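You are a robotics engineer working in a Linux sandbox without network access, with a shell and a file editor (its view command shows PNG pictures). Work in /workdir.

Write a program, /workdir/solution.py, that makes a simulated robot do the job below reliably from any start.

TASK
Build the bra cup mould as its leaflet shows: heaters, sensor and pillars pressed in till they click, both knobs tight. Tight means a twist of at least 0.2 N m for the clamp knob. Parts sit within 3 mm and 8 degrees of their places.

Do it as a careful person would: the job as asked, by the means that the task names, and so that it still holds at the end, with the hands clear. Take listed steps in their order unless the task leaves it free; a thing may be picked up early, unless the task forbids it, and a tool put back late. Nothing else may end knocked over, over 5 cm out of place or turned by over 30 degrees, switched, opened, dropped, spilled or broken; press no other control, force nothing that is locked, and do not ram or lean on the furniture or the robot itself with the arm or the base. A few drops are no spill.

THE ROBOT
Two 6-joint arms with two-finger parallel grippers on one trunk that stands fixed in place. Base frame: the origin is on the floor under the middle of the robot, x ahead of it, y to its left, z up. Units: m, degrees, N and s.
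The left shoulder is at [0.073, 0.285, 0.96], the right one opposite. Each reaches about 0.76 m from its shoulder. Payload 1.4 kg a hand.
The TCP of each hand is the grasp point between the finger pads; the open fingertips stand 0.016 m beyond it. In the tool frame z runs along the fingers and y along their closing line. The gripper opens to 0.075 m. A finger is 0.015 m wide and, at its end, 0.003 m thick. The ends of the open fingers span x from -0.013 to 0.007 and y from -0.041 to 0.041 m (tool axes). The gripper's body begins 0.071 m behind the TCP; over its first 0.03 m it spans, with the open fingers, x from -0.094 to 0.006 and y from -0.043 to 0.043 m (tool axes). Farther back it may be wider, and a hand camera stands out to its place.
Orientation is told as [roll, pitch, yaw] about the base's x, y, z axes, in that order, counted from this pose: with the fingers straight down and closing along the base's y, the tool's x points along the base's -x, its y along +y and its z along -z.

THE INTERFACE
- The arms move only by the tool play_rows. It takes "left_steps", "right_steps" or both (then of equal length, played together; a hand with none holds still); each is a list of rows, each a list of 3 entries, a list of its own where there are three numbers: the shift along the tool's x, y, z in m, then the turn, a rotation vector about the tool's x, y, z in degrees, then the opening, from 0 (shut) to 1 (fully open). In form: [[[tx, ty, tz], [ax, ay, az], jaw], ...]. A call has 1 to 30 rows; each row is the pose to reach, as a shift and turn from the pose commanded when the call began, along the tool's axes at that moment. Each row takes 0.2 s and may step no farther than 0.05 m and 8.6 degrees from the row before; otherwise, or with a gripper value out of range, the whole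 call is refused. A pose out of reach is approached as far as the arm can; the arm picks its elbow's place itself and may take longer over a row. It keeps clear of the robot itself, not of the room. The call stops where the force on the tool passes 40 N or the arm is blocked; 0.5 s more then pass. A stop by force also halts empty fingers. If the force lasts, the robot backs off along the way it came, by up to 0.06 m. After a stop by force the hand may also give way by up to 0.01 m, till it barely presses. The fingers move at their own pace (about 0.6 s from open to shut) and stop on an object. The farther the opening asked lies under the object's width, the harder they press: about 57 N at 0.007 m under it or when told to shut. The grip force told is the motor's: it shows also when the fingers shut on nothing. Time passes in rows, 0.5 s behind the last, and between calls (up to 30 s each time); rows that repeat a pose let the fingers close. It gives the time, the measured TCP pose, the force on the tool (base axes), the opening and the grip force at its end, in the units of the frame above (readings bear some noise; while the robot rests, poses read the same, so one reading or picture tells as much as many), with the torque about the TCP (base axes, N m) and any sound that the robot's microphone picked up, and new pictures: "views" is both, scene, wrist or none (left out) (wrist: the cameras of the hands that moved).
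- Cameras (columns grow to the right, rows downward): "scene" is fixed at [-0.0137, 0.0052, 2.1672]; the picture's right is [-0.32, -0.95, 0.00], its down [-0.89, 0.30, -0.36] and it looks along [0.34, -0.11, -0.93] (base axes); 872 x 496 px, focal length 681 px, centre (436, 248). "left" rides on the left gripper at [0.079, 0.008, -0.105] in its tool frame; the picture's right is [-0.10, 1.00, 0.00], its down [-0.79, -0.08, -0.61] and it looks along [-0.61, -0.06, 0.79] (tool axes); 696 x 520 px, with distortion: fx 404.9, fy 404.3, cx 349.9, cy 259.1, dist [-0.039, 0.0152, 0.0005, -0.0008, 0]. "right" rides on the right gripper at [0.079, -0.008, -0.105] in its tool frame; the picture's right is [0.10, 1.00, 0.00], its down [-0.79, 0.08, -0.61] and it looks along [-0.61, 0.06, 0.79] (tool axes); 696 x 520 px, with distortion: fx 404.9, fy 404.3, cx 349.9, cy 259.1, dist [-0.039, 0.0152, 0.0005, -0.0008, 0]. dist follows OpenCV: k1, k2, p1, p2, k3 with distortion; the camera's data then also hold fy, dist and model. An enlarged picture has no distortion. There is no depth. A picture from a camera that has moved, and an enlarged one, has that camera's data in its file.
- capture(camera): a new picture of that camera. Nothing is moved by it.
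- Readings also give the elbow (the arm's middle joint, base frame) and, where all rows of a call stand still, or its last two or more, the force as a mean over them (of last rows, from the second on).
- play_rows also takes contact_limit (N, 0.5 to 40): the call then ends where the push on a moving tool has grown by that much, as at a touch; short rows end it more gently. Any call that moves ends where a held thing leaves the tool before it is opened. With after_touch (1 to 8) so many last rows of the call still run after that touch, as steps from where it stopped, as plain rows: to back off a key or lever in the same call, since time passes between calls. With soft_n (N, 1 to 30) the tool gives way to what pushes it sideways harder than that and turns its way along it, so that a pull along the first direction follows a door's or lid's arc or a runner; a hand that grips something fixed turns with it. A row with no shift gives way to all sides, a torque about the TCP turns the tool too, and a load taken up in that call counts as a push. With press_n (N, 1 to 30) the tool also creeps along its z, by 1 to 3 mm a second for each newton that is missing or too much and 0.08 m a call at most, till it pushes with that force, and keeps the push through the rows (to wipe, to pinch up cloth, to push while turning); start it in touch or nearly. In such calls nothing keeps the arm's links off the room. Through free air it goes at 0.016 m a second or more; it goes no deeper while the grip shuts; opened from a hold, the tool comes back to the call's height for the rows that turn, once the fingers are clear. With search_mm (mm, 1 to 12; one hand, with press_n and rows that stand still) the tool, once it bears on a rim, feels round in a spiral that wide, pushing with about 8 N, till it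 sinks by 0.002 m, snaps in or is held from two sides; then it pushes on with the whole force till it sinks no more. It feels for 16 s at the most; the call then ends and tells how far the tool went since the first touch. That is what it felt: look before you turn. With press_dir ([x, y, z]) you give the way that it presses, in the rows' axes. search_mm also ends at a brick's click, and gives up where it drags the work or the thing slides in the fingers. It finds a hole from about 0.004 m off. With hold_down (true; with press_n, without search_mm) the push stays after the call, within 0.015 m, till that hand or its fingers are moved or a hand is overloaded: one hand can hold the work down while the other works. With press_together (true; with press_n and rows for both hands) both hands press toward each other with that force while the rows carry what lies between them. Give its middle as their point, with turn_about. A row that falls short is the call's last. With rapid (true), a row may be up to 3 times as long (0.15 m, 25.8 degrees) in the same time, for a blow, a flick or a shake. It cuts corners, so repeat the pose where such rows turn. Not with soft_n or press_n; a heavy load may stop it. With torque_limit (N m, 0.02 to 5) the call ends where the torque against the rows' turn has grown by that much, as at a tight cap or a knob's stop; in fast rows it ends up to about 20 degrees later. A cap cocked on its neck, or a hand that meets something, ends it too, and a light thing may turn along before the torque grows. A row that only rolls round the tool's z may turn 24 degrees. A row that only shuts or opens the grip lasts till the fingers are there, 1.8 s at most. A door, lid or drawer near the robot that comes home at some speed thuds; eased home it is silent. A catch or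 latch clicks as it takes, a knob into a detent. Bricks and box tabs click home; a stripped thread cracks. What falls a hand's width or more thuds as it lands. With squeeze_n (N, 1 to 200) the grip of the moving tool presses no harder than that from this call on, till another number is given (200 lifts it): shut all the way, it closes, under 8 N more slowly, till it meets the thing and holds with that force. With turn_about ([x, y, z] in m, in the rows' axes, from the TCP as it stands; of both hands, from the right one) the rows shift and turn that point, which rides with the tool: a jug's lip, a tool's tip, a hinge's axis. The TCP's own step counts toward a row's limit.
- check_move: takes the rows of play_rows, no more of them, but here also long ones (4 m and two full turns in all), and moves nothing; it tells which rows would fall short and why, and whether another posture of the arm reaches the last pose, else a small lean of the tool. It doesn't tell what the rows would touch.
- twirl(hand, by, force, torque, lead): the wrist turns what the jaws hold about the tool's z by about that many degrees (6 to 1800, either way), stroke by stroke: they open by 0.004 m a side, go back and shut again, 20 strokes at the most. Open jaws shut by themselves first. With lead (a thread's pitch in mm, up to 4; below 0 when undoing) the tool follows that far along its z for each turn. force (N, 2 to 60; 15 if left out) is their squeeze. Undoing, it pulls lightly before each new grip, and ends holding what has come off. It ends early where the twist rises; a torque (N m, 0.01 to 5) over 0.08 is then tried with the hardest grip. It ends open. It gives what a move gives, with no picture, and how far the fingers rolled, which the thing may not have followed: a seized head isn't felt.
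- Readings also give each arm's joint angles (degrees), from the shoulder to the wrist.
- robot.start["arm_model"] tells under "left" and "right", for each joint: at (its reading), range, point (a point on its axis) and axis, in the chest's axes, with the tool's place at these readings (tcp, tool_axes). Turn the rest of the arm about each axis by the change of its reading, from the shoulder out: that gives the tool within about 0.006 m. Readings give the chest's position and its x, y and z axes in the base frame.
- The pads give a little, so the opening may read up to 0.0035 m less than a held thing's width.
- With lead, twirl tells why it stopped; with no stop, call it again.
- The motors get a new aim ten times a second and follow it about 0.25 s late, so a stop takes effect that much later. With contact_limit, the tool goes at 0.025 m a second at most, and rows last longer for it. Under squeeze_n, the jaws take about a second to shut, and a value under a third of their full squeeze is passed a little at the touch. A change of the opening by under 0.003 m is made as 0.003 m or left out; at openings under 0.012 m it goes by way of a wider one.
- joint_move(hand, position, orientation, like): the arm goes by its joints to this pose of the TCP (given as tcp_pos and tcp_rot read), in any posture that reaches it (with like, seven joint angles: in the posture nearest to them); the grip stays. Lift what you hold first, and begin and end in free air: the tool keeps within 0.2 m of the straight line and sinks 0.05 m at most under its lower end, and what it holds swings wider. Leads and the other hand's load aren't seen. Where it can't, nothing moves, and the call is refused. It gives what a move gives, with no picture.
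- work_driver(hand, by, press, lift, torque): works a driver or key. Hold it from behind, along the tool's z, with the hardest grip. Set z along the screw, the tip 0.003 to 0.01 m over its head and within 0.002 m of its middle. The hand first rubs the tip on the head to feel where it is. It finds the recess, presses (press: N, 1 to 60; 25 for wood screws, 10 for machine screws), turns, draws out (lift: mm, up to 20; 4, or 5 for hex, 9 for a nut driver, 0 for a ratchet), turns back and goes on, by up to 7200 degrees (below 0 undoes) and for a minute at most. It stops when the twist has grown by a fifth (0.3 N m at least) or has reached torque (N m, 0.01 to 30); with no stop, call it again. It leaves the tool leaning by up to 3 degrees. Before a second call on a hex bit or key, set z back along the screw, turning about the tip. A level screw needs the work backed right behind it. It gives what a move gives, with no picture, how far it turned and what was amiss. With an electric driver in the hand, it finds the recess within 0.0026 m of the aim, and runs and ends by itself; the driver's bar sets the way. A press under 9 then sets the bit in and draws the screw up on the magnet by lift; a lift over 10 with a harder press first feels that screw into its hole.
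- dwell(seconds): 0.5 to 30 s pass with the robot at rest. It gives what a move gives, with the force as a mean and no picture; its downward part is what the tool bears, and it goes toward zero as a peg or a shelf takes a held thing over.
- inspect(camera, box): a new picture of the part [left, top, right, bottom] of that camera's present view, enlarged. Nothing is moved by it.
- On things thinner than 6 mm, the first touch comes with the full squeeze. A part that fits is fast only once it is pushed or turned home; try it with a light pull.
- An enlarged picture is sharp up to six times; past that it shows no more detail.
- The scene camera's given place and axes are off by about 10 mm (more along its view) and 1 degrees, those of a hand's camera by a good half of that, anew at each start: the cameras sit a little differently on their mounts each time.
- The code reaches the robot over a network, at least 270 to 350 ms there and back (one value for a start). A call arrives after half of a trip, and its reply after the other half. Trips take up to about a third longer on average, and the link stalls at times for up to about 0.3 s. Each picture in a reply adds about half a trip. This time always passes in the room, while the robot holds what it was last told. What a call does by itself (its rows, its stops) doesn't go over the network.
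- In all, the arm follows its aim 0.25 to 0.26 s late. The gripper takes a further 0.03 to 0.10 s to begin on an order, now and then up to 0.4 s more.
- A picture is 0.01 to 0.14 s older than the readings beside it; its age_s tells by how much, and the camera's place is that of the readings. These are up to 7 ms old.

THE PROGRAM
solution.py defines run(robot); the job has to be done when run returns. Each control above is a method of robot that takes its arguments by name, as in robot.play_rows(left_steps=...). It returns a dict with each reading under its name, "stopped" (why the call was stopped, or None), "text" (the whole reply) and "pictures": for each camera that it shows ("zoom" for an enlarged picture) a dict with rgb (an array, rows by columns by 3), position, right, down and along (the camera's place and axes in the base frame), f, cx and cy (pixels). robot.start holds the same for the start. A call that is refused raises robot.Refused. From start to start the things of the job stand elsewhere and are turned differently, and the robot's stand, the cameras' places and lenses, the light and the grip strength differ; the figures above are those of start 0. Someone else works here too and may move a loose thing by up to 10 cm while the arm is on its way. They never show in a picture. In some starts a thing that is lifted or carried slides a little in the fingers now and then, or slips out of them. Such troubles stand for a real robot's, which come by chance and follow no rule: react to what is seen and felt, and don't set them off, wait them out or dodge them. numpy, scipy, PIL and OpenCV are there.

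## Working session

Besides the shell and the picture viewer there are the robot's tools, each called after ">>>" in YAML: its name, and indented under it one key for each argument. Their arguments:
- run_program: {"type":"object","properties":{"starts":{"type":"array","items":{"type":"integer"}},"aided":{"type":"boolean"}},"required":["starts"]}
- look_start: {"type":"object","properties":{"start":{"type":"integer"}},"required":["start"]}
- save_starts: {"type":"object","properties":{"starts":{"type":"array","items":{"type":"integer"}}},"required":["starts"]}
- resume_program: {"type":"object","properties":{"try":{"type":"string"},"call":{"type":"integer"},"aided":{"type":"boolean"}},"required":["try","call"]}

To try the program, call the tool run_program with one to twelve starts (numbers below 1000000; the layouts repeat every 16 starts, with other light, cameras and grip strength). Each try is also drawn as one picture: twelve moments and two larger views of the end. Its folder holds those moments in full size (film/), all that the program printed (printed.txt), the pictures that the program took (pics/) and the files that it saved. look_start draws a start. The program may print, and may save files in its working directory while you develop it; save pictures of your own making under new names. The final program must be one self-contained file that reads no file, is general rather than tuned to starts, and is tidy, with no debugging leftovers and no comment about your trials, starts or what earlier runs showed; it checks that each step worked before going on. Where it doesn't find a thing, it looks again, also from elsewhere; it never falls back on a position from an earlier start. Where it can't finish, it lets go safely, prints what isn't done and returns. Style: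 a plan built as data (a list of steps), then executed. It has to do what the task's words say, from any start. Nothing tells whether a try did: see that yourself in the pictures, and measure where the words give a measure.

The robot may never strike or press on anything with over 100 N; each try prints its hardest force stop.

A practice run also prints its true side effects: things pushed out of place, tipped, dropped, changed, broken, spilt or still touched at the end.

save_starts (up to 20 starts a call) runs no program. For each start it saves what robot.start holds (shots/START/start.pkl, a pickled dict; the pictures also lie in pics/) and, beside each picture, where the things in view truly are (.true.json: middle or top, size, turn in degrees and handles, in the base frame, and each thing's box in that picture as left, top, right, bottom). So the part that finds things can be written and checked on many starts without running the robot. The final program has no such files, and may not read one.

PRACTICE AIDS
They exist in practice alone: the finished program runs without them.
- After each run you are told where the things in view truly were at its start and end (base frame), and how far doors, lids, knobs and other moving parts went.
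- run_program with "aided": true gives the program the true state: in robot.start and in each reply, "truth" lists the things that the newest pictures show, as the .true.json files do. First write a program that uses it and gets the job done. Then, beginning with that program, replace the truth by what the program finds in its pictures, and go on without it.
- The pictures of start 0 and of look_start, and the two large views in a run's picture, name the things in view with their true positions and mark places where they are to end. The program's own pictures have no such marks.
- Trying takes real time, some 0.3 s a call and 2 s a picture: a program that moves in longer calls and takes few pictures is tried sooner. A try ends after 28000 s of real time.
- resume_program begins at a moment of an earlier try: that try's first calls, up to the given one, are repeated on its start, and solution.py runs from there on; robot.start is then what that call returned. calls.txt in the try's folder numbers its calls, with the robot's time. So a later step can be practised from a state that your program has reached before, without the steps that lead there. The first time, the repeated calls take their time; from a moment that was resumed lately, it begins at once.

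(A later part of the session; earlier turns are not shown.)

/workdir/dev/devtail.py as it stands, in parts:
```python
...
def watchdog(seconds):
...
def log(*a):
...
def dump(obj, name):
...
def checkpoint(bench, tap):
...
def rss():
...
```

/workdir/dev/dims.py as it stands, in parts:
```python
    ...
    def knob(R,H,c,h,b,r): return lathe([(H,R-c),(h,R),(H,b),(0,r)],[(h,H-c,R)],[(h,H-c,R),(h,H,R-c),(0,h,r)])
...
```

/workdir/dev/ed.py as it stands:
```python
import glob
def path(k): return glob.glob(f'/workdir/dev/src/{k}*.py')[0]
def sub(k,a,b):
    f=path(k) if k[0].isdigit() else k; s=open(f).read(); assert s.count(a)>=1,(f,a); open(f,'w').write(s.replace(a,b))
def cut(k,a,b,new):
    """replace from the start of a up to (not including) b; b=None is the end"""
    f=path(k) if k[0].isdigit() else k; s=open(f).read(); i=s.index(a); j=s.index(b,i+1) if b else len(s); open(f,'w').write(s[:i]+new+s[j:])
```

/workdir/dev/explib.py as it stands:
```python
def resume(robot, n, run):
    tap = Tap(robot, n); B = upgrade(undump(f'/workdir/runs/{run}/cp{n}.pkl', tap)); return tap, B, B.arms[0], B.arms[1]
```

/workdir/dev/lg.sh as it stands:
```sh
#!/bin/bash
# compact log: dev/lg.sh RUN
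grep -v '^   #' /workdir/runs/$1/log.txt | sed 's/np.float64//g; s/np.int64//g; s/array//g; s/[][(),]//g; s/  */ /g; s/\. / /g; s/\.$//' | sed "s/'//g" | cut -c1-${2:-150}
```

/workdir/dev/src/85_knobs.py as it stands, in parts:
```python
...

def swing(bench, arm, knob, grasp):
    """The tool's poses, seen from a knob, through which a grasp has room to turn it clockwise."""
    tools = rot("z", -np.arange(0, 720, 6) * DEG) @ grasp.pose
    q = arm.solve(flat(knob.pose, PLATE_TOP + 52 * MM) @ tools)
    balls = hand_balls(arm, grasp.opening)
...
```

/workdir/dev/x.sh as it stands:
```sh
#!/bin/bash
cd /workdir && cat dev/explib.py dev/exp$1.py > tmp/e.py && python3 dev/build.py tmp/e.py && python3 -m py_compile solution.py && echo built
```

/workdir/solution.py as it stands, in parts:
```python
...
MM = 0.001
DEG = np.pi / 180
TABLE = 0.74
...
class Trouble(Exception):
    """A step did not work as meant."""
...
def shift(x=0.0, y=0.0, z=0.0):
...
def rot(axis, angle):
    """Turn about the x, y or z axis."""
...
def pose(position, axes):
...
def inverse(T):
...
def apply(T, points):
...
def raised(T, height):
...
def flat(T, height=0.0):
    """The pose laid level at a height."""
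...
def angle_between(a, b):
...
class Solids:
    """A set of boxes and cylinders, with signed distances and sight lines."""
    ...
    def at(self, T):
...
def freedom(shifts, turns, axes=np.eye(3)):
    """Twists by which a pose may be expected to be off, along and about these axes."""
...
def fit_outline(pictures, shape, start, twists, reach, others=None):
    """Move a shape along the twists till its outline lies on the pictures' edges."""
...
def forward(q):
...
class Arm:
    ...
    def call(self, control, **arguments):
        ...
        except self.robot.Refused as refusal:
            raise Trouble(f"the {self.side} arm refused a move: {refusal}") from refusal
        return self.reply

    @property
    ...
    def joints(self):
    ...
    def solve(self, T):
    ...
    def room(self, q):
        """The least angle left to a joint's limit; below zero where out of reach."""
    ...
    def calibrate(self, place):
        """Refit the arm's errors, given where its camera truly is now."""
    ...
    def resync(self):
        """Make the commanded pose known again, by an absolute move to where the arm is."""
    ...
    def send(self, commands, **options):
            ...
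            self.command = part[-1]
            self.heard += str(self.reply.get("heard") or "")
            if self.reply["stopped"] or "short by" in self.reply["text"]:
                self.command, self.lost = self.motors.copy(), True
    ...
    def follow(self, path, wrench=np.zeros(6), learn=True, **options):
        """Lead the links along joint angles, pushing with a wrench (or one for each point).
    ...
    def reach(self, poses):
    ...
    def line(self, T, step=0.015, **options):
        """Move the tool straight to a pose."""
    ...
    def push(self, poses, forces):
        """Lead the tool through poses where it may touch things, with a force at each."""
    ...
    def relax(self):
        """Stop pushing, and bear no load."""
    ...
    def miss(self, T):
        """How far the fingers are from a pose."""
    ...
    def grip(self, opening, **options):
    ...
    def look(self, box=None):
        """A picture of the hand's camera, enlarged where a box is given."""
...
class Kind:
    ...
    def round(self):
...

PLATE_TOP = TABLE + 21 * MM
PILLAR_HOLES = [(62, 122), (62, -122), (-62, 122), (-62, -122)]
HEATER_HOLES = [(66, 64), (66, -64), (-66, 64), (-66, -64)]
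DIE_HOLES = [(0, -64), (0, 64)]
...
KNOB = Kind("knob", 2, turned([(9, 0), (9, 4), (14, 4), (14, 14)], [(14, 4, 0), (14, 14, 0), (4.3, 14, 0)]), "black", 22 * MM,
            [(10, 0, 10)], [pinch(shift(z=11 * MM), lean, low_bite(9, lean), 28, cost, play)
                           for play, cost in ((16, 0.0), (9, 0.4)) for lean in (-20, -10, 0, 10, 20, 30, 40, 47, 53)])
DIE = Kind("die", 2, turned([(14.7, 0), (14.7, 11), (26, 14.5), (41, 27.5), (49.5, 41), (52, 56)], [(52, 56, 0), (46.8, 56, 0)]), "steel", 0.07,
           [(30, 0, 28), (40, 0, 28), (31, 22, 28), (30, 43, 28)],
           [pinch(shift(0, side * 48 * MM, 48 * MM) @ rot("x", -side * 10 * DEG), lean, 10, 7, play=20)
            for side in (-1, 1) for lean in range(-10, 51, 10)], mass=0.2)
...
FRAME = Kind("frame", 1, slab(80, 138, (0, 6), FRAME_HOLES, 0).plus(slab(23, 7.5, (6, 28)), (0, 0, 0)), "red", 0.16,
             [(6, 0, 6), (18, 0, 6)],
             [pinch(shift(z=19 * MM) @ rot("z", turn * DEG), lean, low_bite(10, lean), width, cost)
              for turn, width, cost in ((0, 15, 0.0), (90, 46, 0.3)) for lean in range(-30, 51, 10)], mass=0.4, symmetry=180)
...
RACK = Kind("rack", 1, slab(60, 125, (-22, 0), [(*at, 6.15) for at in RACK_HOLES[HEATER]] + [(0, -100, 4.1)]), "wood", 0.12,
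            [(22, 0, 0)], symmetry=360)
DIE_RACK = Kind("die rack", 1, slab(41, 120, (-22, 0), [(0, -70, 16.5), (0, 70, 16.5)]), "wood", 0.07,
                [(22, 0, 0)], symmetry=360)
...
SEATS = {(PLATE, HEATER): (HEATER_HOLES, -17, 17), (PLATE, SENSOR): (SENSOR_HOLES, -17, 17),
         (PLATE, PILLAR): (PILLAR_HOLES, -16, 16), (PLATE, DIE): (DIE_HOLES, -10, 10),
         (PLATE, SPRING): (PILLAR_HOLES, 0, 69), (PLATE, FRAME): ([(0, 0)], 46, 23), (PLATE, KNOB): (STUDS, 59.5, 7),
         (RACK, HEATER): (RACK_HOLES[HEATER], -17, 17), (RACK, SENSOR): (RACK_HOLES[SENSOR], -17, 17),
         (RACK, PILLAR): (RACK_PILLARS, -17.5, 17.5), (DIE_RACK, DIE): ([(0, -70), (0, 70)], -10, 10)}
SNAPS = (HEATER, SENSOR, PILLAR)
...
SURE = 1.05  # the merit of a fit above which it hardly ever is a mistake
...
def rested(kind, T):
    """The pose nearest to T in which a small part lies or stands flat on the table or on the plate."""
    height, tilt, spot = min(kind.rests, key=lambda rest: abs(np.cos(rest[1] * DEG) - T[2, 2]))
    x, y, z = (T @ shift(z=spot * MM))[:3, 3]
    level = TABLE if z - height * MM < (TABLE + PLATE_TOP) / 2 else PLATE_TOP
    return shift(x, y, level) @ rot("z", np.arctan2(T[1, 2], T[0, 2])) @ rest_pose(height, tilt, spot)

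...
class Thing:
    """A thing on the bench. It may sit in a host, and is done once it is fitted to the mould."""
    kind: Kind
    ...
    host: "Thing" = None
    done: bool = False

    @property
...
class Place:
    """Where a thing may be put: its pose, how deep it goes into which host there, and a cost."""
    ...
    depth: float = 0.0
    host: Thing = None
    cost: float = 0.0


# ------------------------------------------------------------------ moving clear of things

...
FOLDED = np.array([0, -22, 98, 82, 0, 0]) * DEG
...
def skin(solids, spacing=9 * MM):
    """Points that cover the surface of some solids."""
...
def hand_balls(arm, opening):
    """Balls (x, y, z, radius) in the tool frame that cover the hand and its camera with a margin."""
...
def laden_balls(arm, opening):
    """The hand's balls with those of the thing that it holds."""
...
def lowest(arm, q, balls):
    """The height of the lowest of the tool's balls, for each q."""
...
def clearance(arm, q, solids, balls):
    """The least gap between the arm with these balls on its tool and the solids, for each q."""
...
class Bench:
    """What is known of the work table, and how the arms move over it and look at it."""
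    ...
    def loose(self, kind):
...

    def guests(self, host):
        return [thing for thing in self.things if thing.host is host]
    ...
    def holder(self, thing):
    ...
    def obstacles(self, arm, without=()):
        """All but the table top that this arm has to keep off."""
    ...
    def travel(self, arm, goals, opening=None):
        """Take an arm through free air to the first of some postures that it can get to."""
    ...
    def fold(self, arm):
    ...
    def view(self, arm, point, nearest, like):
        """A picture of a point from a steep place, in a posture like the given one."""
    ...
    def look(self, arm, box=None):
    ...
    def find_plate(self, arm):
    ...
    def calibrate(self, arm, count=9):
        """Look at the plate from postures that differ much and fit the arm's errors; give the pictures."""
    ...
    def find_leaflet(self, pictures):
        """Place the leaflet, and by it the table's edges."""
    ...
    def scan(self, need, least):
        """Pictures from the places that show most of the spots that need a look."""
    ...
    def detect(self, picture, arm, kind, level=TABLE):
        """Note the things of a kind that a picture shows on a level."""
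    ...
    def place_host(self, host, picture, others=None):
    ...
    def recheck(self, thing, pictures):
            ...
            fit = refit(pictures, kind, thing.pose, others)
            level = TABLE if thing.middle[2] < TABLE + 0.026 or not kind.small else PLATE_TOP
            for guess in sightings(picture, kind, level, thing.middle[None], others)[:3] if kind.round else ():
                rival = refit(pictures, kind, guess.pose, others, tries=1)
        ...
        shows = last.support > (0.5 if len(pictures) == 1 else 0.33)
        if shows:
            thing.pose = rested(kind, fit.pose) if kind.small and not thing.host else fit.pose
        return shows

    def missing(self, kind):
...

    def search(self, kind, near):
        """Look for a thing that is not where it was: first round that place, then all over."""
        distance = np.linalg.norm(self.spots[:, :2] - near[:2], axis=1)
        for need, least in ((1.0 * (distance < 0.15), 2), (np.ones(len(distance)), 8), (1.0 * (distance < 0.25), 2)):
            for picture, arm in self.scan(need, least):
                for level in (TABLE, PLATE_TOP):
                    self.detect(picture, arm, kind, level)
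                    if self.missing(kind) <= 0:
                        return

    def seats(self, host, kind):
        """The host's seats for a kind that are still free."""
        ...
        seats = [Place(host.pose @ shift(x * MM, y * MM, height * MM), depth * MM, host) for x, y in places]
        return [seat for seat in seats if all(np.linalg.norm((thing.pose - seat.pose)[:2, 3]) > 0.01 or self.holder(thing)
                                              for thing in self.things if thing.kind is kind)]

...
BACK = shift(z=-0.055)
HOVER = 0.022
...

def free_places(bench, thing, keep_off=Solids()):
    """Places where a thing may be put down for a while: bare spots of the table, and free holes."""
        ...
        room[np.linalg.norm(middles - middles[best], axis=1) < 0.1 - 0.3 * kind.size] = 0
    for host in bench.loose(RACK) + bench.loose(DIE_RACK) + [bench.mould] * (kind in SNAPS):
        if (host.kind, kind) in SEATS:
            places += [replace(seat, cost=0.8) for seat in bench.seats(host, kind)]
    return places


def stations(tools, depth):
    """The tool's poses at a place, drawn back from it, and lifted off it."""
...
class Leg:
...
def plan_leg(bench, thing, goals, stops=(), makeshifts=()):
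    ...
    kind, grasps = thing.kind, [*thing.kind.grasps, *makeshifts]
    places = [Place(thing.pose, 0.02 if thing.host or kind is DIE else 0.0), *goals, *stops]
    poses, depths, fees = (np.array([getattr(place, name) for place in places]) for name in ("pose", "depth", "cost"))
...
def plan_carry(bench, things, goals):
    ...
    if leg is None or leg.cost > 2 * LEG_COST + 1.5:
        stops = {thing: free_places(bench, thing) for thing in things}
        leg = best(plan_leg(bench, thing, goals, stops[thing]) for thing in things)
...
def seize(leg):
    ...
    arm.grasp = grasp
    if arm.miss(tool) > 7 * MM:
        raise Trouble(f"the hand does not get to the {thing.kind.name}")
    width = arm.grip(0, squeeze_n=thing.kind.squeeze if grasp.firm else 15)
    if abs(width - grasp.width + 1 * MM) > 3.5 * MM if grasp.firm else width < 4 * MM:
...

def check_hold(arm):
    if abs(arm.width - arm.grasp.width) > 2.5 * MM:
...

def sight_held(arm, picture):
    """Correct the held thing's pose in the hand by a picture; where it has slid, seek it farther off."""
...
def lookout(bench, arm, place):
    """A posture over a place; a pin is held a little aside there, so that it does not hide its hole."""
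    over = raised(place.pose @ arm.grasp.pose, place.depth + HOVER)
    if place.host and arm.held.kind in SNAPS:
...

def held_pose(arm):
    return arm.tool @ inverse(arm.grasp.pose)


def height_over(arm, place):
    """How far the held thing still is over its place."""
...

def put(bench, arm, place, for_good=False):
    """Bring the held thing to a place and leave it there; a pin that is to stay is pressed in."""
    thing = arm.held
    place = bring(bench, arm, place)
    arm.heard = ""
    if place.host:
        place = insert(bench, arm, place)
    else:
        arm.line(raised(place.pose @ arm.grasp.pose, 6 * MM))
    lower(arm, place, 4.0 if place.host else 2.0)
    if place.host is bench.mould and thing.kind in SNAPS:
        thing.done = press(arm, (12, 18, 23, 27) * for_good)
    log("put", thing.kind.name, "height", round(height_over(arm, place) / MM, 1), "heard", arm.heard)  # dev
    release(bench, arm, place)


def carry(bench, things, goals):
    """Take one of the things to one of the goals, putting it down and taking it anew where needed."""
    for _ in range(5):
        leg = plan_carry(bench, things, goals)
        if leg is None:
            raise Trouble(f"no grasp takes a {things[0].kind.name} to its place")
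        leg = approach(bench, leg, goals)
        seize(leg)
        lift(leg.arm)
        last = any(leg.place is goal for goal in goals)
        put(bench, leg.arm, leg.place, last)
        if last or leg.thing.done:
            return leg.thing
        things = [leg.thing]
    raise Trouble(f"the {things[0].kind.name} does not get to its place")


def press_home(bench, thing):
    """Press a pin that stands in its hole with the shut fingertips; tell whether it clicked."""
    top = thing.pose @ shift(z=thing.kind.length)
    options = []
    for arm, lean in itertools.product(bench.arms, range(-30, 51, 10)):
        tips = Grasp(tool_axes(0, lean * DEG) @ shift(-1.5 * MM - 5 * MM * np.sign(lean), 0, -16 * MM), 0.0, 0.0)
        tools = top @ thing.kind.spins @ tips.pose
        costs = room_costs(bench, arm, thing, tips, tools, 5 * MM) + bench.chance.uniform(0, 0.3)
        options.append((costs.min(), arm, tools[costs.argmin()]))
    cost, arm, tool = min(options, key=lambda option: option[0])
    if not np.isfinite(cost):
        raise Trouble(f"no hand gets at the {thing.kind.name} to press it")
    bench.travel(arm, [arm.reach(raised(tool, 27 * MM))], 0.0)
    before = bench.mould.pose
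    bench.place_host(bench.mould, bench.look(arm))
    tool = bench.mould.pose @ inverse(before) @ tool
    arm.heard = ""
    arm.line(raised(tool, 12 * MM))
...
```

```bash
cd /workdir
python3 - <<'E'
import sys; sys.path[:0]=['dev']
from ed import *
# arm: sounds are gathered in every call
sub('30','''            self.heard += str(self.reply.get("heard") or "")
''','')
sub('30','''from refusal
        return self.reply''','''from refusal
        self.heard += str(self.reply.get("heard") or "")
        return self.reply''')
sub('45','''    """A thing on the bench. It may sit in a host, and is done once it is fitted to the mould."""''','''    """A thing on the bench. It may sit in a host; it is placed in its seat of the mould, and then done."""''')
sub('45','''    done: bool = False
''','''    placed: bool = False
    done: bool = False
''')
sub('45','''    host: Thing = None
    cost: float = 0.0''','''    host: Thing = None
    cost: float = 0.0

    def tool(self, grasp, height=0.0):
        return raised(self.pose @ grasp.pose, height)''')
sub('60','''        return [seat for seat in seats if all(np.linalg.norm((thing.pose - seat.pose)[:2, 3]) > 0.01 or self.holder(thing)
                                              for thing in self.things if thing.kind is kind)]''','''        taken = [guest for guest in self.guests(host) if guest.kind is kind or host is not self.mould]
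        return [seat for seat in seats if all(np.linalg.norm((guest.pose - seat.pose)[:2, 3]) > 0.01 for guest in taken)]''')
sub('60','''    def guests(self''','''    def fitted(self, kind):
        return sum(thing.kind is kind and thing.done for thing in self.things)

    @contextlib.contextmanager
    def supposing(self, without=(), more=()):
        """For a while, take it that some things are gone and others are there."""
        things = self.things
        self.things = [thing for thing in things if thing not in without] + list(more)
        try:
            yield
        finally:
            self.things = things

    def guests(self''')
sub('60','''        if shows:
            thing.pose = rested''','''        if shows:
            thing.merit = max(thing.merit, 1.01 * SURE)
            thing.pose = rested''')
cut('60','    def search(self','    def seats','''    def search(self, kind, near):
        """Look for a thing that is not where it was: first round that place, then all over."""
        distance = np.linalg.norm(self.spots[:, :2] - near[:2], axis=1)
        for need, least in ((1.0 * (distance < 0.15), 2), (np.ones(len(distance)), 8), (1.0 * (distance < 0.25), 2)):
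            for picture, arm in self.scan(need, least):
                for level in (TABLE, PLATE_TOP, FRAME_TOP)[:2 + self.fitted(FRAME)]:
                    self.detect(picture, arm, kind, level)
                    if self.missing(kind) <= 0:
                        return

''')
sub('40','PLATE_TOP = TABLE + 21 * MM\n','PLATE_TOP = TABLE + 21 * MM\nFRAME_TOP = PLATE_TOP + 52 * MM\n')
sub('45','''    """The pose nearest to T in which a small part lies or stands flat on the table or on the plate."""''','''    """The pose nearest to T in which a small part lies or stands flat on the table or on the mould."""''')
sub('45','''    level = TABLE if z - height * MM < (TABLE + PLATE_TOP) / 2 else PLATE_TOP
''','''    level = min((TABLE, PLATE_TOP, FRAME_TOP), key=lambda level: abs(z - height * MM - level))
''')
sub('60','''            level = TABLE if thing.middle[2] < TABLE + 0.026 or not kind.small else PLATE_TOP
''','''            level = min((TABLE, PLATE_TOP, FRAME_TOP), key=lambda level: abs(skin(thing.solids)[:, 2].min() - level)) if kind.small else TABLE
''')
sub('70','def free_places(bench, thing, keep_off=Solids()):','def free_places(bench, thing, keep_off=Solids(), hosts=()):')
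sub('70','''    for host in bench.loose(RACK) + bench.loose(DIE_RACK) + [bench.mould] * (kind in SNAPS):
        if (host.kind, kind) in SEATS:
            places += [replace(seat, cost=0.8) for seat in bench.seats(host, kind)]
''','''    for host in [*bench.loose(RACK), *bench.loose(DIE_RACK), *hosts]:
        if (host.kind, kind) in SEATS:
            places += [replace(seat, cost=0.8) for seat in bench.seats(host, kind)
                       if keep_off.distance(skin(kind.shape.solids.at(seat.pose))).min() > 5 * MM]
''')
sub('80','''        stops = {thing: free_places(bench, thing) for thing in things}''','''        hosts = [bench.mould] if goals[0].host is bench.mould and things[0].kind in SNAPS else []
        stops = {thing: free_places(bench, thing, hosts=hosts) for thing in things}''')
sub('80','''    if arm.miss(tool) > 7 * MM:
        raise Trouble(f"the hand does not get to the {thing.kind.name}")''','''    if arm.miss(tool) > 7 * MM:
        thing.merit = 0.0
        raise Trouble(f"the hand does not get to the {thing.kind.name}")''')
cut('80','def check_hold','def sight_held','''def holds(arm):
    return arm.held is not None and arm.width > 0.45 * min(arm.grasp.width, 16 * MM)


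def check_hold(arm):
    if not holds(arm):
        raise Trouble(f"the {arm.held.kind.name} has slipped out")


def held_pose(arm):
    return arm.tool @ inverse(arm.grasp.pose)


def lift(arm):
    thing, arm.loaded = arm.held, True
    height = sunk_depth(thing) + HOVER
    thing.host, thing.placed = None, False
    arm.line(raised(arm.tool, height), 0.006)
    check_hold(arm)


''')
sub('80','''def held_pose(arm):
    return arm.tool @ inverse(arm.grasp.pose)


def height_over''','def height_over')
sub('70','Place(thing.pose, 0.02 if thing.host or kind is DIE else 0.0)','Place(thing.pose, sunk_depth(thing))')
sub('70','def stations(','''def sunk_depth(thing):
    """How far a thing has to be lifted till it is free of what it may sit in."""
    return SEATS[thing.host.kind, thing.kind][2] * MM + 2 * MM if thing.host else 0.02 * (thing.kind is DIE)


def stations(''')
sub('80','raised(place.pose @ arm.grasp.pose, place.depth + HOVER)','place.tool(arm.grasp, place.depth + HOVER)')
cut('80','def put(','def press_home','''def put(bench, arm, place, for_good=False):
    """Bring the held thing to a place and leave it there; a pin that is to stay is pressed in."""
    thing = arm.held
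    place = bring(bench, arm, place)
    arm.heard = ""
    try:
        if place.host:
            place = insert(bench, arm, place)
        else:
            arm.line(place.tool(arm.grasp, 6 * MM))
        lower(arm, place, 4.0 if place.host else 2.0)
    except Trouble:
        if "snap" not in arm.heard:
            arm.line(raised(arm.tool, max(0.0, place.depth + HOVER - height_over(arm, place))))
            raise
    if place.host is bench.mould:
        thing.done = thing.kind in SNAPS and press(arm, (12, 18, 23, 27) * for_good)
        thing.placed = for_good or thing.done
    log("put", thing.kind.name, "height", round(height_over(arm, place) / MM, 1), "heard", arm.heard)  # dev
    release(bench, arm, place)


def carry(bench, leg, goals):
    """Take a thing to one of the goals, beginning with a leg; it is put down and taken anew where needed."""
    thing = leg.thing
    for _ in range(5):
        leg = approach(bench, leg, goals)
        seize(leg)
        lift(leg.arm)
        last = any(leg.place is goal for goal in goals)
        put(bench, leg.arm, leg.place, last)
        if last or thing.done:
            return
        leg = plan_carry(bench, [thing], goals)
        if leg is None:
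            break
    raise Trouble(f"the {thing.kind.name} does not get to its place")


def set_down(bench, arm):
    """Put the held thing down somewhere safe: as it rests, or else just as it is held."""
    thing = arm.held
    sight_held(arm, bench.look(arm))
    places = free_places(bench, thing)
    turned = pose([0, 0, 0], held_pose(arm)[:3, :3])
    drop = -apply(turned @ arm.grasp.pose, laden_balls(arm, arm.grasp.opening)[:, :3])[:, 2].min() + 4 * MM
    spots = np.unique([(place.pose @ shift(z=thing.kind.middle))[:2, 3].round(3) for place in places if not place.host], axis=0)
    places += [Place(shift(*spot, TABLE + drop) @ rot("z", heading * DEG) @ turned, cost=6.0)
               for spot in spots for heading in range(0, 360, 30)]
    tools = np.array([place.pose @ thing.kind.spins @ arm.grasp.pose for place in places])
    costs = reach_costs(arm, tools, np.array([[place.depth] for place in places])).min(1) + [place.cost for place in places]
    for k in np.argsort(costs + bench.chance.uniform(0, 1, len(costs)))[:np.isfinite(costs).sum()]:
        if np.isfinite(room_costs(bench, arm, thing, arm.grasp, tools[k], places[k].depth).min()):
            put(bench, arm, places[k])
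            thing.merit *= places[k].cost < 6.0
            return
    raise Trouble(f"there is no room to put the {thing.kind.name} down")


''')
sub('80','''    cost, arm, tool = min(options, key=lambda option: option[0])
    if not np.isfinite(cost):
        raise Trouble(f"no hand gets at the {thing.kind.name} to press it")
    bench.travel(arm, [arm.reach(raised(tool, 27 * MM))], 0.0)
    before = bench.mould.pose
    bench.place_host(bench.mould, bench.look(arm))
    tool = bench.mould.pose @ inverse(before) @ tool
''','''    cost, arm, tool = min(options, key=lambda option: option[0])
    if not np.isfinite(cost):
        raise Trouble(f"no hand gets at the {thing.kind.name} to press it")
    tool = inverse(thing.pose) @ tool
    bench.travel(arm, [arm.reach(raised(thing.pose @ tool, 27 * MM))], 0.0)
    bench.place_host(bench.mould, bench.look(arm))
    tool = thing.pose @ tool
''')
sub('85','flat(knob.pose, PLATE_TOP + 52 * MM)','flat(knob.pose, FRAME_TOP)')
sub('85','''def swing(''','''PITCH = 1.25 * MM
TIGHT = 0.3  # by how much the twist has to grow, in N m


def swing(''')
E
cat >> dev/src/85_knobs.py <<'E'


def plan_strokes(bench, knob):
    """The arm and grasp that turn a knob best, and the tool's poses of one stroke."""
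    options = []
    for arm, grasp in itertools.product(bench.arms, KNOB.grasps):
        tools = swing(bench, arm, knob, grasp)[1:-1]
        tools = tools[max(0, len(tools) - 24) // 2:][:24]
        if len(tools) > 3:
            cost = room_costs(bench, arm, knob, grasp, knob.pose @ tools[None, len(tools) // 2], 0.0)[0]
            options.append((cost + grasp.cost + 60 / len(tools) + bench.chance.uniform(0, 0.3), arm, grasp, tools))
    if not options or not np.isfinite(min(option[0] for option in options)):
        raise Trouble("no hand has room to turn the knob")
    return min(options, key=lambda option: option[0])[1:]


def knob_gap(bench, arm, knob):
    """Look how far a knob still is over the frame."""
    picture = bench.look(arm)
    bench.place_host(bench.mould, picture)
    fit = fit_outline([picture], KNOB.shape, knob.pose, freedom([0.7, 0.7, 2], [0.1] * 3), 3 * MM, bench.solids([knob, bench.mould]))
    if fit.support > 0.45:
        knob.pose = raised(knob.pose, fit.pose[2, 3] - knob.pose[2, 3])
    log("knob", round(fit.support, 2), round((inverse(bench.mould.pose) @ knob.pose)[2, 3] / MM, 1))  # dev
    return (inverse(bench.mould.pose) @ knob.pose)[2, 3] - (FRAME_TOP - PLATE_TOP)


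def tighten(bench, knob):
    """Turn a knob stroke by stroke till it is down and tight; the squeeze limits the twist."""
    arm, grasp, tools = plan_strokes(bench, knob)
    middle, turns = len(tools) // 2, (len(tools) - 1) * 6 / 360
    arm.grasp = grasp
    bench.travel(arm, [arm.reach(knob.pose @ tools[middle] @ BACK)], grasp.opening)
    gap = knob_gap(bench, arm, knob)
    arm.line(knob.pose @ tools[middle], 0.008)
    twists, squeeze = [], 30
    for stroke in range(int(12 / turns)):
        arm.follow(arm.reach(knob.pose @ tools[len(tools) if stroke else middle::-1]), learn=False)
        if abs(arm.grip(0, squeeze_n=squeeze) - grasp.width) > 6 * MM:
            raise Trouble("the fingers missed the knob")
        arm.push(knob.pose @ tools, np.outer(np.full(len(tools), 2), -Z))
        twists.append(arm.reply[arm.side + "_torque"][2])
        log("stroke", stroke, arm.side, len(tools), squeeze, arm.width, twists[-1], arm.heard)  # dev
        arm.grip(grasp.opening)
        advance = np.clip(gap, 0, turns * PITCH)
        knob.pose, gap = raised(knob.pose, -advance), gap - advance
        grown = np.array(twists[-2:]) - min(np.median(twists), 0.15)
        tight = stroke > 0 and grown.min() > TIGHT
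        if tight or stroke % 8 == 7:
            gap = knob_gap(bench, arm, knob)
        if tight and gap < 3.5 * MM:
            break
        if stroke > 0 and 0.5 * TIGHT < grown.min() and grown[-1] <= TIGHT:
            squeeze += 8
    arm.follow(arm.reach(knob.pose @ tools[:middle - 1:-1]), learn=False)
    arm.line(arm.tool @ BACK, 0.008)
    return tight and gap < 3.5 * MM
E
cat > dev/src/90_plan.py <<'E'
# ------------------------------------------------------------------ the job


def get_ready(bench):
    """Find the plate, and by it learn each arm's errors and where the leaflet and the table stand."""
    for arm in bench.arms[::-1]:
        arm.resync()
        bench.fold(arm)
    if not bench.mould:
        bench.find_plate(bench.arms[0])
    bench.find_leaflet([picture for arm in bench.arms for picture in bench.calibrate(arm)])


def candidates(bench, kind):
    """The parts of a kind that may be taken next; a missing one is looked for."""
    for _ in range(2):
        things = bench.loose(kind)
        astray = [thing for thing in things if not thing.host and bench.mould.solids.distance(thing.middle[None])[0] < 0.04
                  and np.all(np.abs(apply(inverse(bench.mould.pose), thing.middle[None])[0, :2]) < [0.08, 0.138])]
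        if things:
            return astray or [thing for thing in things if thing.merit > SURE] or things
        bench.search(kind, bench.mould.middle)
    raise Trouble(f"no {kind.name} is in sight")


def place_next(bench, kind):
    """Take one more part of a kind to a seat in the mould, the far seats first."""
    seats = sorted(bench.seats(bench.mould, kind), key=lambda seat: -np.linalg.norm((seat.pose - bench.arms[0].base)[:2, 3]))
    for _ in range(6):
        things = candidates(bench, kind)
        for goals in (seats[:1], seats):
            leg = plan_carry(bench, things, goals)
            if leg:
                carry(bench, leg, goals)
                return leg.thing
        make_room(bench, things, seats)
    raise Trouble(f"no grasp takes a {kind.name} to its place")


def sits_well(bench, thing):
    """Look whether a part sits in its seat; where it does not, note what shows instead."""
    arm = max(bench.arms, key=lambda arm: np.abs(arm.joints - FOLDED).max())
    for attempt in range(3):
        picture = bench.view(arm, thing.middle, 0.16 + thing.kind.size + 0.03 * attempt, arm.joints + bench.chance.normal(size=6) * attempt)
        with bench.supposing([thing]):
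            seat = inverse(bench.mould.pose) @ thing.pose
            bench.place_host(bench.mould, picture, thing.solids)
        thing.pose = bench.mould.pose @ seat
        twists = freedom([1, 1, 3], [1, 1, 0.1]) if thing.kind.small else freedom([2, 2, 3], [3, 3, 1])
        fit = fit_outline([picture], thing.kind.shape, thing.pose, twists, 4 * MM, bench.solids([thing]))
        off = (fit.pose - thing.pose)[:3, :] @ [0, 0, thing.kind.length / 2, 1]
        tilt = angle_between(fit.pose[:3, 2], thing.pose[:3, 2])
        log("sits", thing.kind.name, round(fit.support, 2), fit.count, (off / MM).round(1), round(tilt / DEG, 1))  # dev
        if fit.support > 0.5 and np.linalg.norm(off) < 3 * MM and tilt < (2 if thing.kind is FRAME else 5) * DEG:
            return True
    thing.placed = False
    if fit.support > 0.5:
        thing.pose = fit.pose
    else:
        thing.merit = 0.0
    return False


def fit_part(bench, kind, count):
    """Fit parts of a kind to the mould till so many are done."""
    while bench.fitted(kind) < count:
        thing = next((thing for thing in bench.loose(kind) if thing.placed), None) or place_next(bench, kind)
        if not thing.done:
            thing.done = press_home(bench, thing) if kind in SNAPS else tighten(bench, thing) if kind is KNOB else sits_well(bench, thing)
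        if not thing.done:
            raise Trouble(f"the {kind.name} is not home")
    if count == kind.count:
        bench.things = [thing for thing in bench.things if thing not in bench.loose(kind)]


def make_room(bench, things, goals):
    raise Trouble(f"no grasp takes a {things[0].kind.name} to its place")


def withdraw(bench, arm):
    """Open a hand that is close to something, and draw it back the freest way."""
    opening = max(arm.grasp.opening if arm.grasp else 0.0, arm.opening)
    balls, solids = hand_balls(arm, opening), bench.obstacles(arm)
    arm.relax()
    if clearance(arm, arm.joints[None], solids, balls)[0] < 0.015 or lowest(arm, arm.joints, balls) < TABLE + 0.03:
        arm.grip(opening, squeeze_n=200)
        q = arm.solve(np.array([arm.tool @ BACK, raised(arm.tool, 0.05), raised(arm.tool @ shift(z=-0.02), 0.02)]))
        q = q[arm.room(q) > 0]
        if len(q):
            arm.line(arm.base @ forward(q[np.minimum(clearance(arm, q, solids, balls), 0.008).argmax()]), 0.008)


def free_hands(bench):
    """Leave both hands empty and clear of the work."""
    for arm in bench.arms:
        if holds(arm):
            set_down(bench, arm)
        elif arm.held:
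            arm.held.pose, arm.held.merit, arm.held = flat(held_pose(arm), TABLE), 0.0, None
        withdraw(bench, arm)


def recover(bench):
    """After a trouble, free the hands and look for what has gone astray."""
    free_hands(bench)
    for thing in [thing for thing in bench.things if thing.merit == 0 and not thing.done]:
        bench.things.remove(thing)
        if bench.missing(thing.kind) > 0:
            bench.search(thing.kind, thing.middle)


def fold_arms(bench):
    for arm in bench.arms:
        bench.fold(arm)


@dataclass
class Step:
    name: str
    action: callable
    arguments: tuple = ()
    tries: int = 8


PLAN = [Step("find the plate", get_ready, tries=3),
        Step("find the parts", Bench.survey, tries=3),
        *(Step(f"fit {kind.name} {number} of {kind.count}", fit_part, (kind, number))
          for kind in PARTS for number in range(1, kind.count + 1)),
        Step("take the hands clear", fold_arms)]


def attempt(bench, step):
    """Do a step, and try again after a trouble; tell whether it was done."""
    for number in range(step.tries):
        try:
            if number:
                recover(bench)
            step.action(bench, *step.arguments)
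            return True
        except Trouble as trouble:
            print(f"{step.name}: {trouble}")
            note_trouble(bench, step, trouble)  # dev
    return False


def run(robot):
    bench = Bench(robot)
    for number, step in enumerate(PLAN):
        if not attempt(bench, step):
            for ending in (free_hands, fold_arms):
                with contextlib.suppress(Trouble):
                    ending(bench)
            print("Not done:", ", ".join(step.name for step in PLAN[number:]))
            return
    print("The mould is built.")
E
cat >> dev/devtail.py <<'E'

def note_trouble(B, step, e):
    tap = B.arms[0].robot
    log('TROUBLE', tap.n, step.name, ':', e, '@', '>'.join(f.name for f in traceback.extract_tb(e.__traceback__)[1:])); dump(B, f'end{tap.n}.pkl')
    B.troubles = getattr(B, 'troubles', 0) + 1
    if B.troubles > MAX_TROUBLES: print('TOO MANY'); raise SystemExit
MAX_TROUBLES = 8
_attempt = attempt
def go(B, tap, first=0, last=99):
    for step in PLAN[first:last]:
        if step.action is fit_part and B.fitted(step.arguments[0]) >= step.arguments[1]: continue
        log('STEP', step.name, tap.n, round(time.process_time()))
        if not attempt(B, step): print('FAILED', step.name); return False
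        checkpoint(B, tap)
    print('END', tap.n, 'cpu', round(time.process_time()), 'MB', rss()); return True
E
cat > dev/exp18.py <<'E'
def run(robot):
    watchdog(3000)
    tap, B, R, L = resume(robot, 117, '021_start6')
    for t in B.things:
        if t.kind.small and not t.host: t.pose = rested(t.kind, t.pose)
    go(B, tap, 2)
E
dev/x.sh 18; python3 -m pyflakes solution.py 2>/dev/null | head
```

```text
2284 lines
built
```

>>> resume_program:
  try: "021_start6"
  call: 117
  aided: true

```text
start 6: the program ran to its end; ended at 1364 s after 596 calls; force stops 0; side effects: none; picture: runs/044_start6/film.png
truly, at the start (base frame, m): die spring middle [0.336, -0.289, 0.763], turned 168.0 degrees; die spring middle [0.269, -0.31, 0.763], turned -16.0 degrees; die spring middle [0.282, 0.018, 0.763], turned 12.0 degrees; die spring middle [0.483, -0.552, 0.763], turned 78.0 degrees; cup die middle [0.324, 0.423, 0.77], turned 8.0 degrees; cup die middle [0.324, 0.188, 0.78], turned -83.0 degrees; clamp frame middle [0.566, 0.376, 0.766], turned -17.0 degrees; guide pillar middle [0.495, -0.238, 0.787], turned -97.0 degrees; guide pillar middle [0.489, -0.288, 0.787], turned -97.0 degrees; guide pillar middle [0.482, -0.337, 0.787], turned -97.0 degrees; guide pillar middle [0.476, -0.387, 0.787], turned -97.0 degrees; heater cartridge middle [0.241, -0.254, 0.748], turned 41.0 degrees; heater cartridge middle [0.648, -0.284, 0.748], turned 3.0 degrees; heater cartridge middle [0.283, -0.047, 0.748], turned -167.0 degrees; heater cartridge middle [0.315, -0.108, 0.748], turned 149.0 degrees; heat sensor middle [0.588, -0.283, 0.746], turned -47.0 degrees
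truly, at the end (base frame, m): die spring middle [0.336, -0.289, 0.763], turned 168.0 degrees; die spring middle [0.271, -0.311, 0.763], turned -16.0 degrees; die spring middle [0.483, -0.552, 0.763], turned 78.0 degrees; cup die middle [0.324, 0.423, 0.77], turned 8.0 degrees; cup die middle [0.44, 0.029, 0.778], turned -87.0 degrees; clamp frame middle [0.566, 0.376, 0.766], turned -17.0 degrees; guide pillar middle [0.378, 0.087, 0.788], turned -106.0 degrees; guide pillar middle [0.378, -0.157, 0.788], turned 104.0 degrees; guide pillar middle [0.502, -0.157, 0.788], turned 120.0 degrees; guide pillar middle [0.502, 0.087, 0.788], turned -107.0 degrees; heater cartridge middle [0.374, 0.029, 0.764], turned -81.0 degrees; heater cartridge middle [0.374, -0.099, 0.764], turned 153.0 degrees; heater cartridge middle [0.506, -0.099, 0.764], turned -174.0 degrees; heat sensor middle [0.41, -0.035, 0.764], turned -166.0 degrees; clamp knob middle [0.261, -0.119, 0.747], turned -101.0 degrees; mould bolster middle [0.44, -0.035, 0.784], turned -90.0 degrees
fit heater 2 of 4: the heater does not find its seat
fit heater 3 of 4: the heater is not where it was
fit die 2 of 2: no grasp takes a die to its place
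fit die 2 of 2: no grasp takes a die to its place
fit die 2 of 2: no grasp takes a die to its place
fit die 2 of 2: no grasp takes a die to its place
fit die 2 of 2: no grasp takes a die to its place
fit die 2 of 2: no grasp takes a die to its place
fit die 2 of 2: no grasp takes a die to its place
TOO MANY
```

```bash
cd /workdir; dev/lg.sh 044_start6 150 | grep '^STEP\|^TROUBLE\|^put\|^sits\|^pressed\|^knob'
```

```text
STEP fit heater 1 of 4 117 0
put heater height -1.0 heard 
put heater height 0.5 heard snap
STEP fit heater 2 of 4 162 6
put heater height -0.3 heard 
TROUBLE 283 fit heater 2 of 4 : the heater does not find its seat @ fit_part>place_next>carry>put>insert
put heater height 1.8 heard 
put heater height -0.3 heard snap
STEP fit heater 3 of 4 391 15
put heater height -0.9 heard 
TROUBLE 417 fit heater 3 of 4 : the heater is not where it was @ fit_part>place_next>carry>approach
put heater height -0.9 heard snap
STEP fit heater 4 of 4 479 19
put heater height 2.6 heard 
put heater height -0.4 heard snap
STEP fit sensor 1 of 1 525 23
put sensor height 2.6 heard 
put sensor height -0.7 heard snap
STEP fit pillar 1 of 4 588 27
put pillar height -0.8 heard snap
STEP fit pillar 2 of 4 613 28
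put pillar height -1.8 heard snap
STEP fit pillar 3 of 4 631 28
put pillar height -3.6 heard snap
STEP fit pillar 4 of 4 653 29
put pillar height -1.5 heard snap
STEP fit die 1 of 2 676 29
put die height -2.1 heard 
sits die 0.97 206 -0.1 0.3 -1.8 0.1
STEP fit die 2 of 2 701 32
TROUBLE 701 fit die 2 of 2 : no grasp takes a die to its place @ fit_part>place_next>make_room
TROUBLE 703 fit die 2 of 2 : no grasp takes a die to its place @ fit_part>place_next>make_room
TROUBLE 705 fit die 2 of 2 : no grasp takes a die to its place @ fit_part>place_next>make_room
TROUBLE 707 fit die 2 of 2 : no grasp takes a die to its place @ fit_part>place_next>make_room
TROUBLE 709 fit die 2 of 2 : no grasp takes a die to its place @ fit_part>place_next>make_room
TROUBLE 711 fit die 2 of 2 : no grasp takes a die to its place @ fit_part>place_next>make_room
TROUBLE 713 fit die 2 of 2 : no grasp takes a die to its place @ fit_part>place_next>make_room
```

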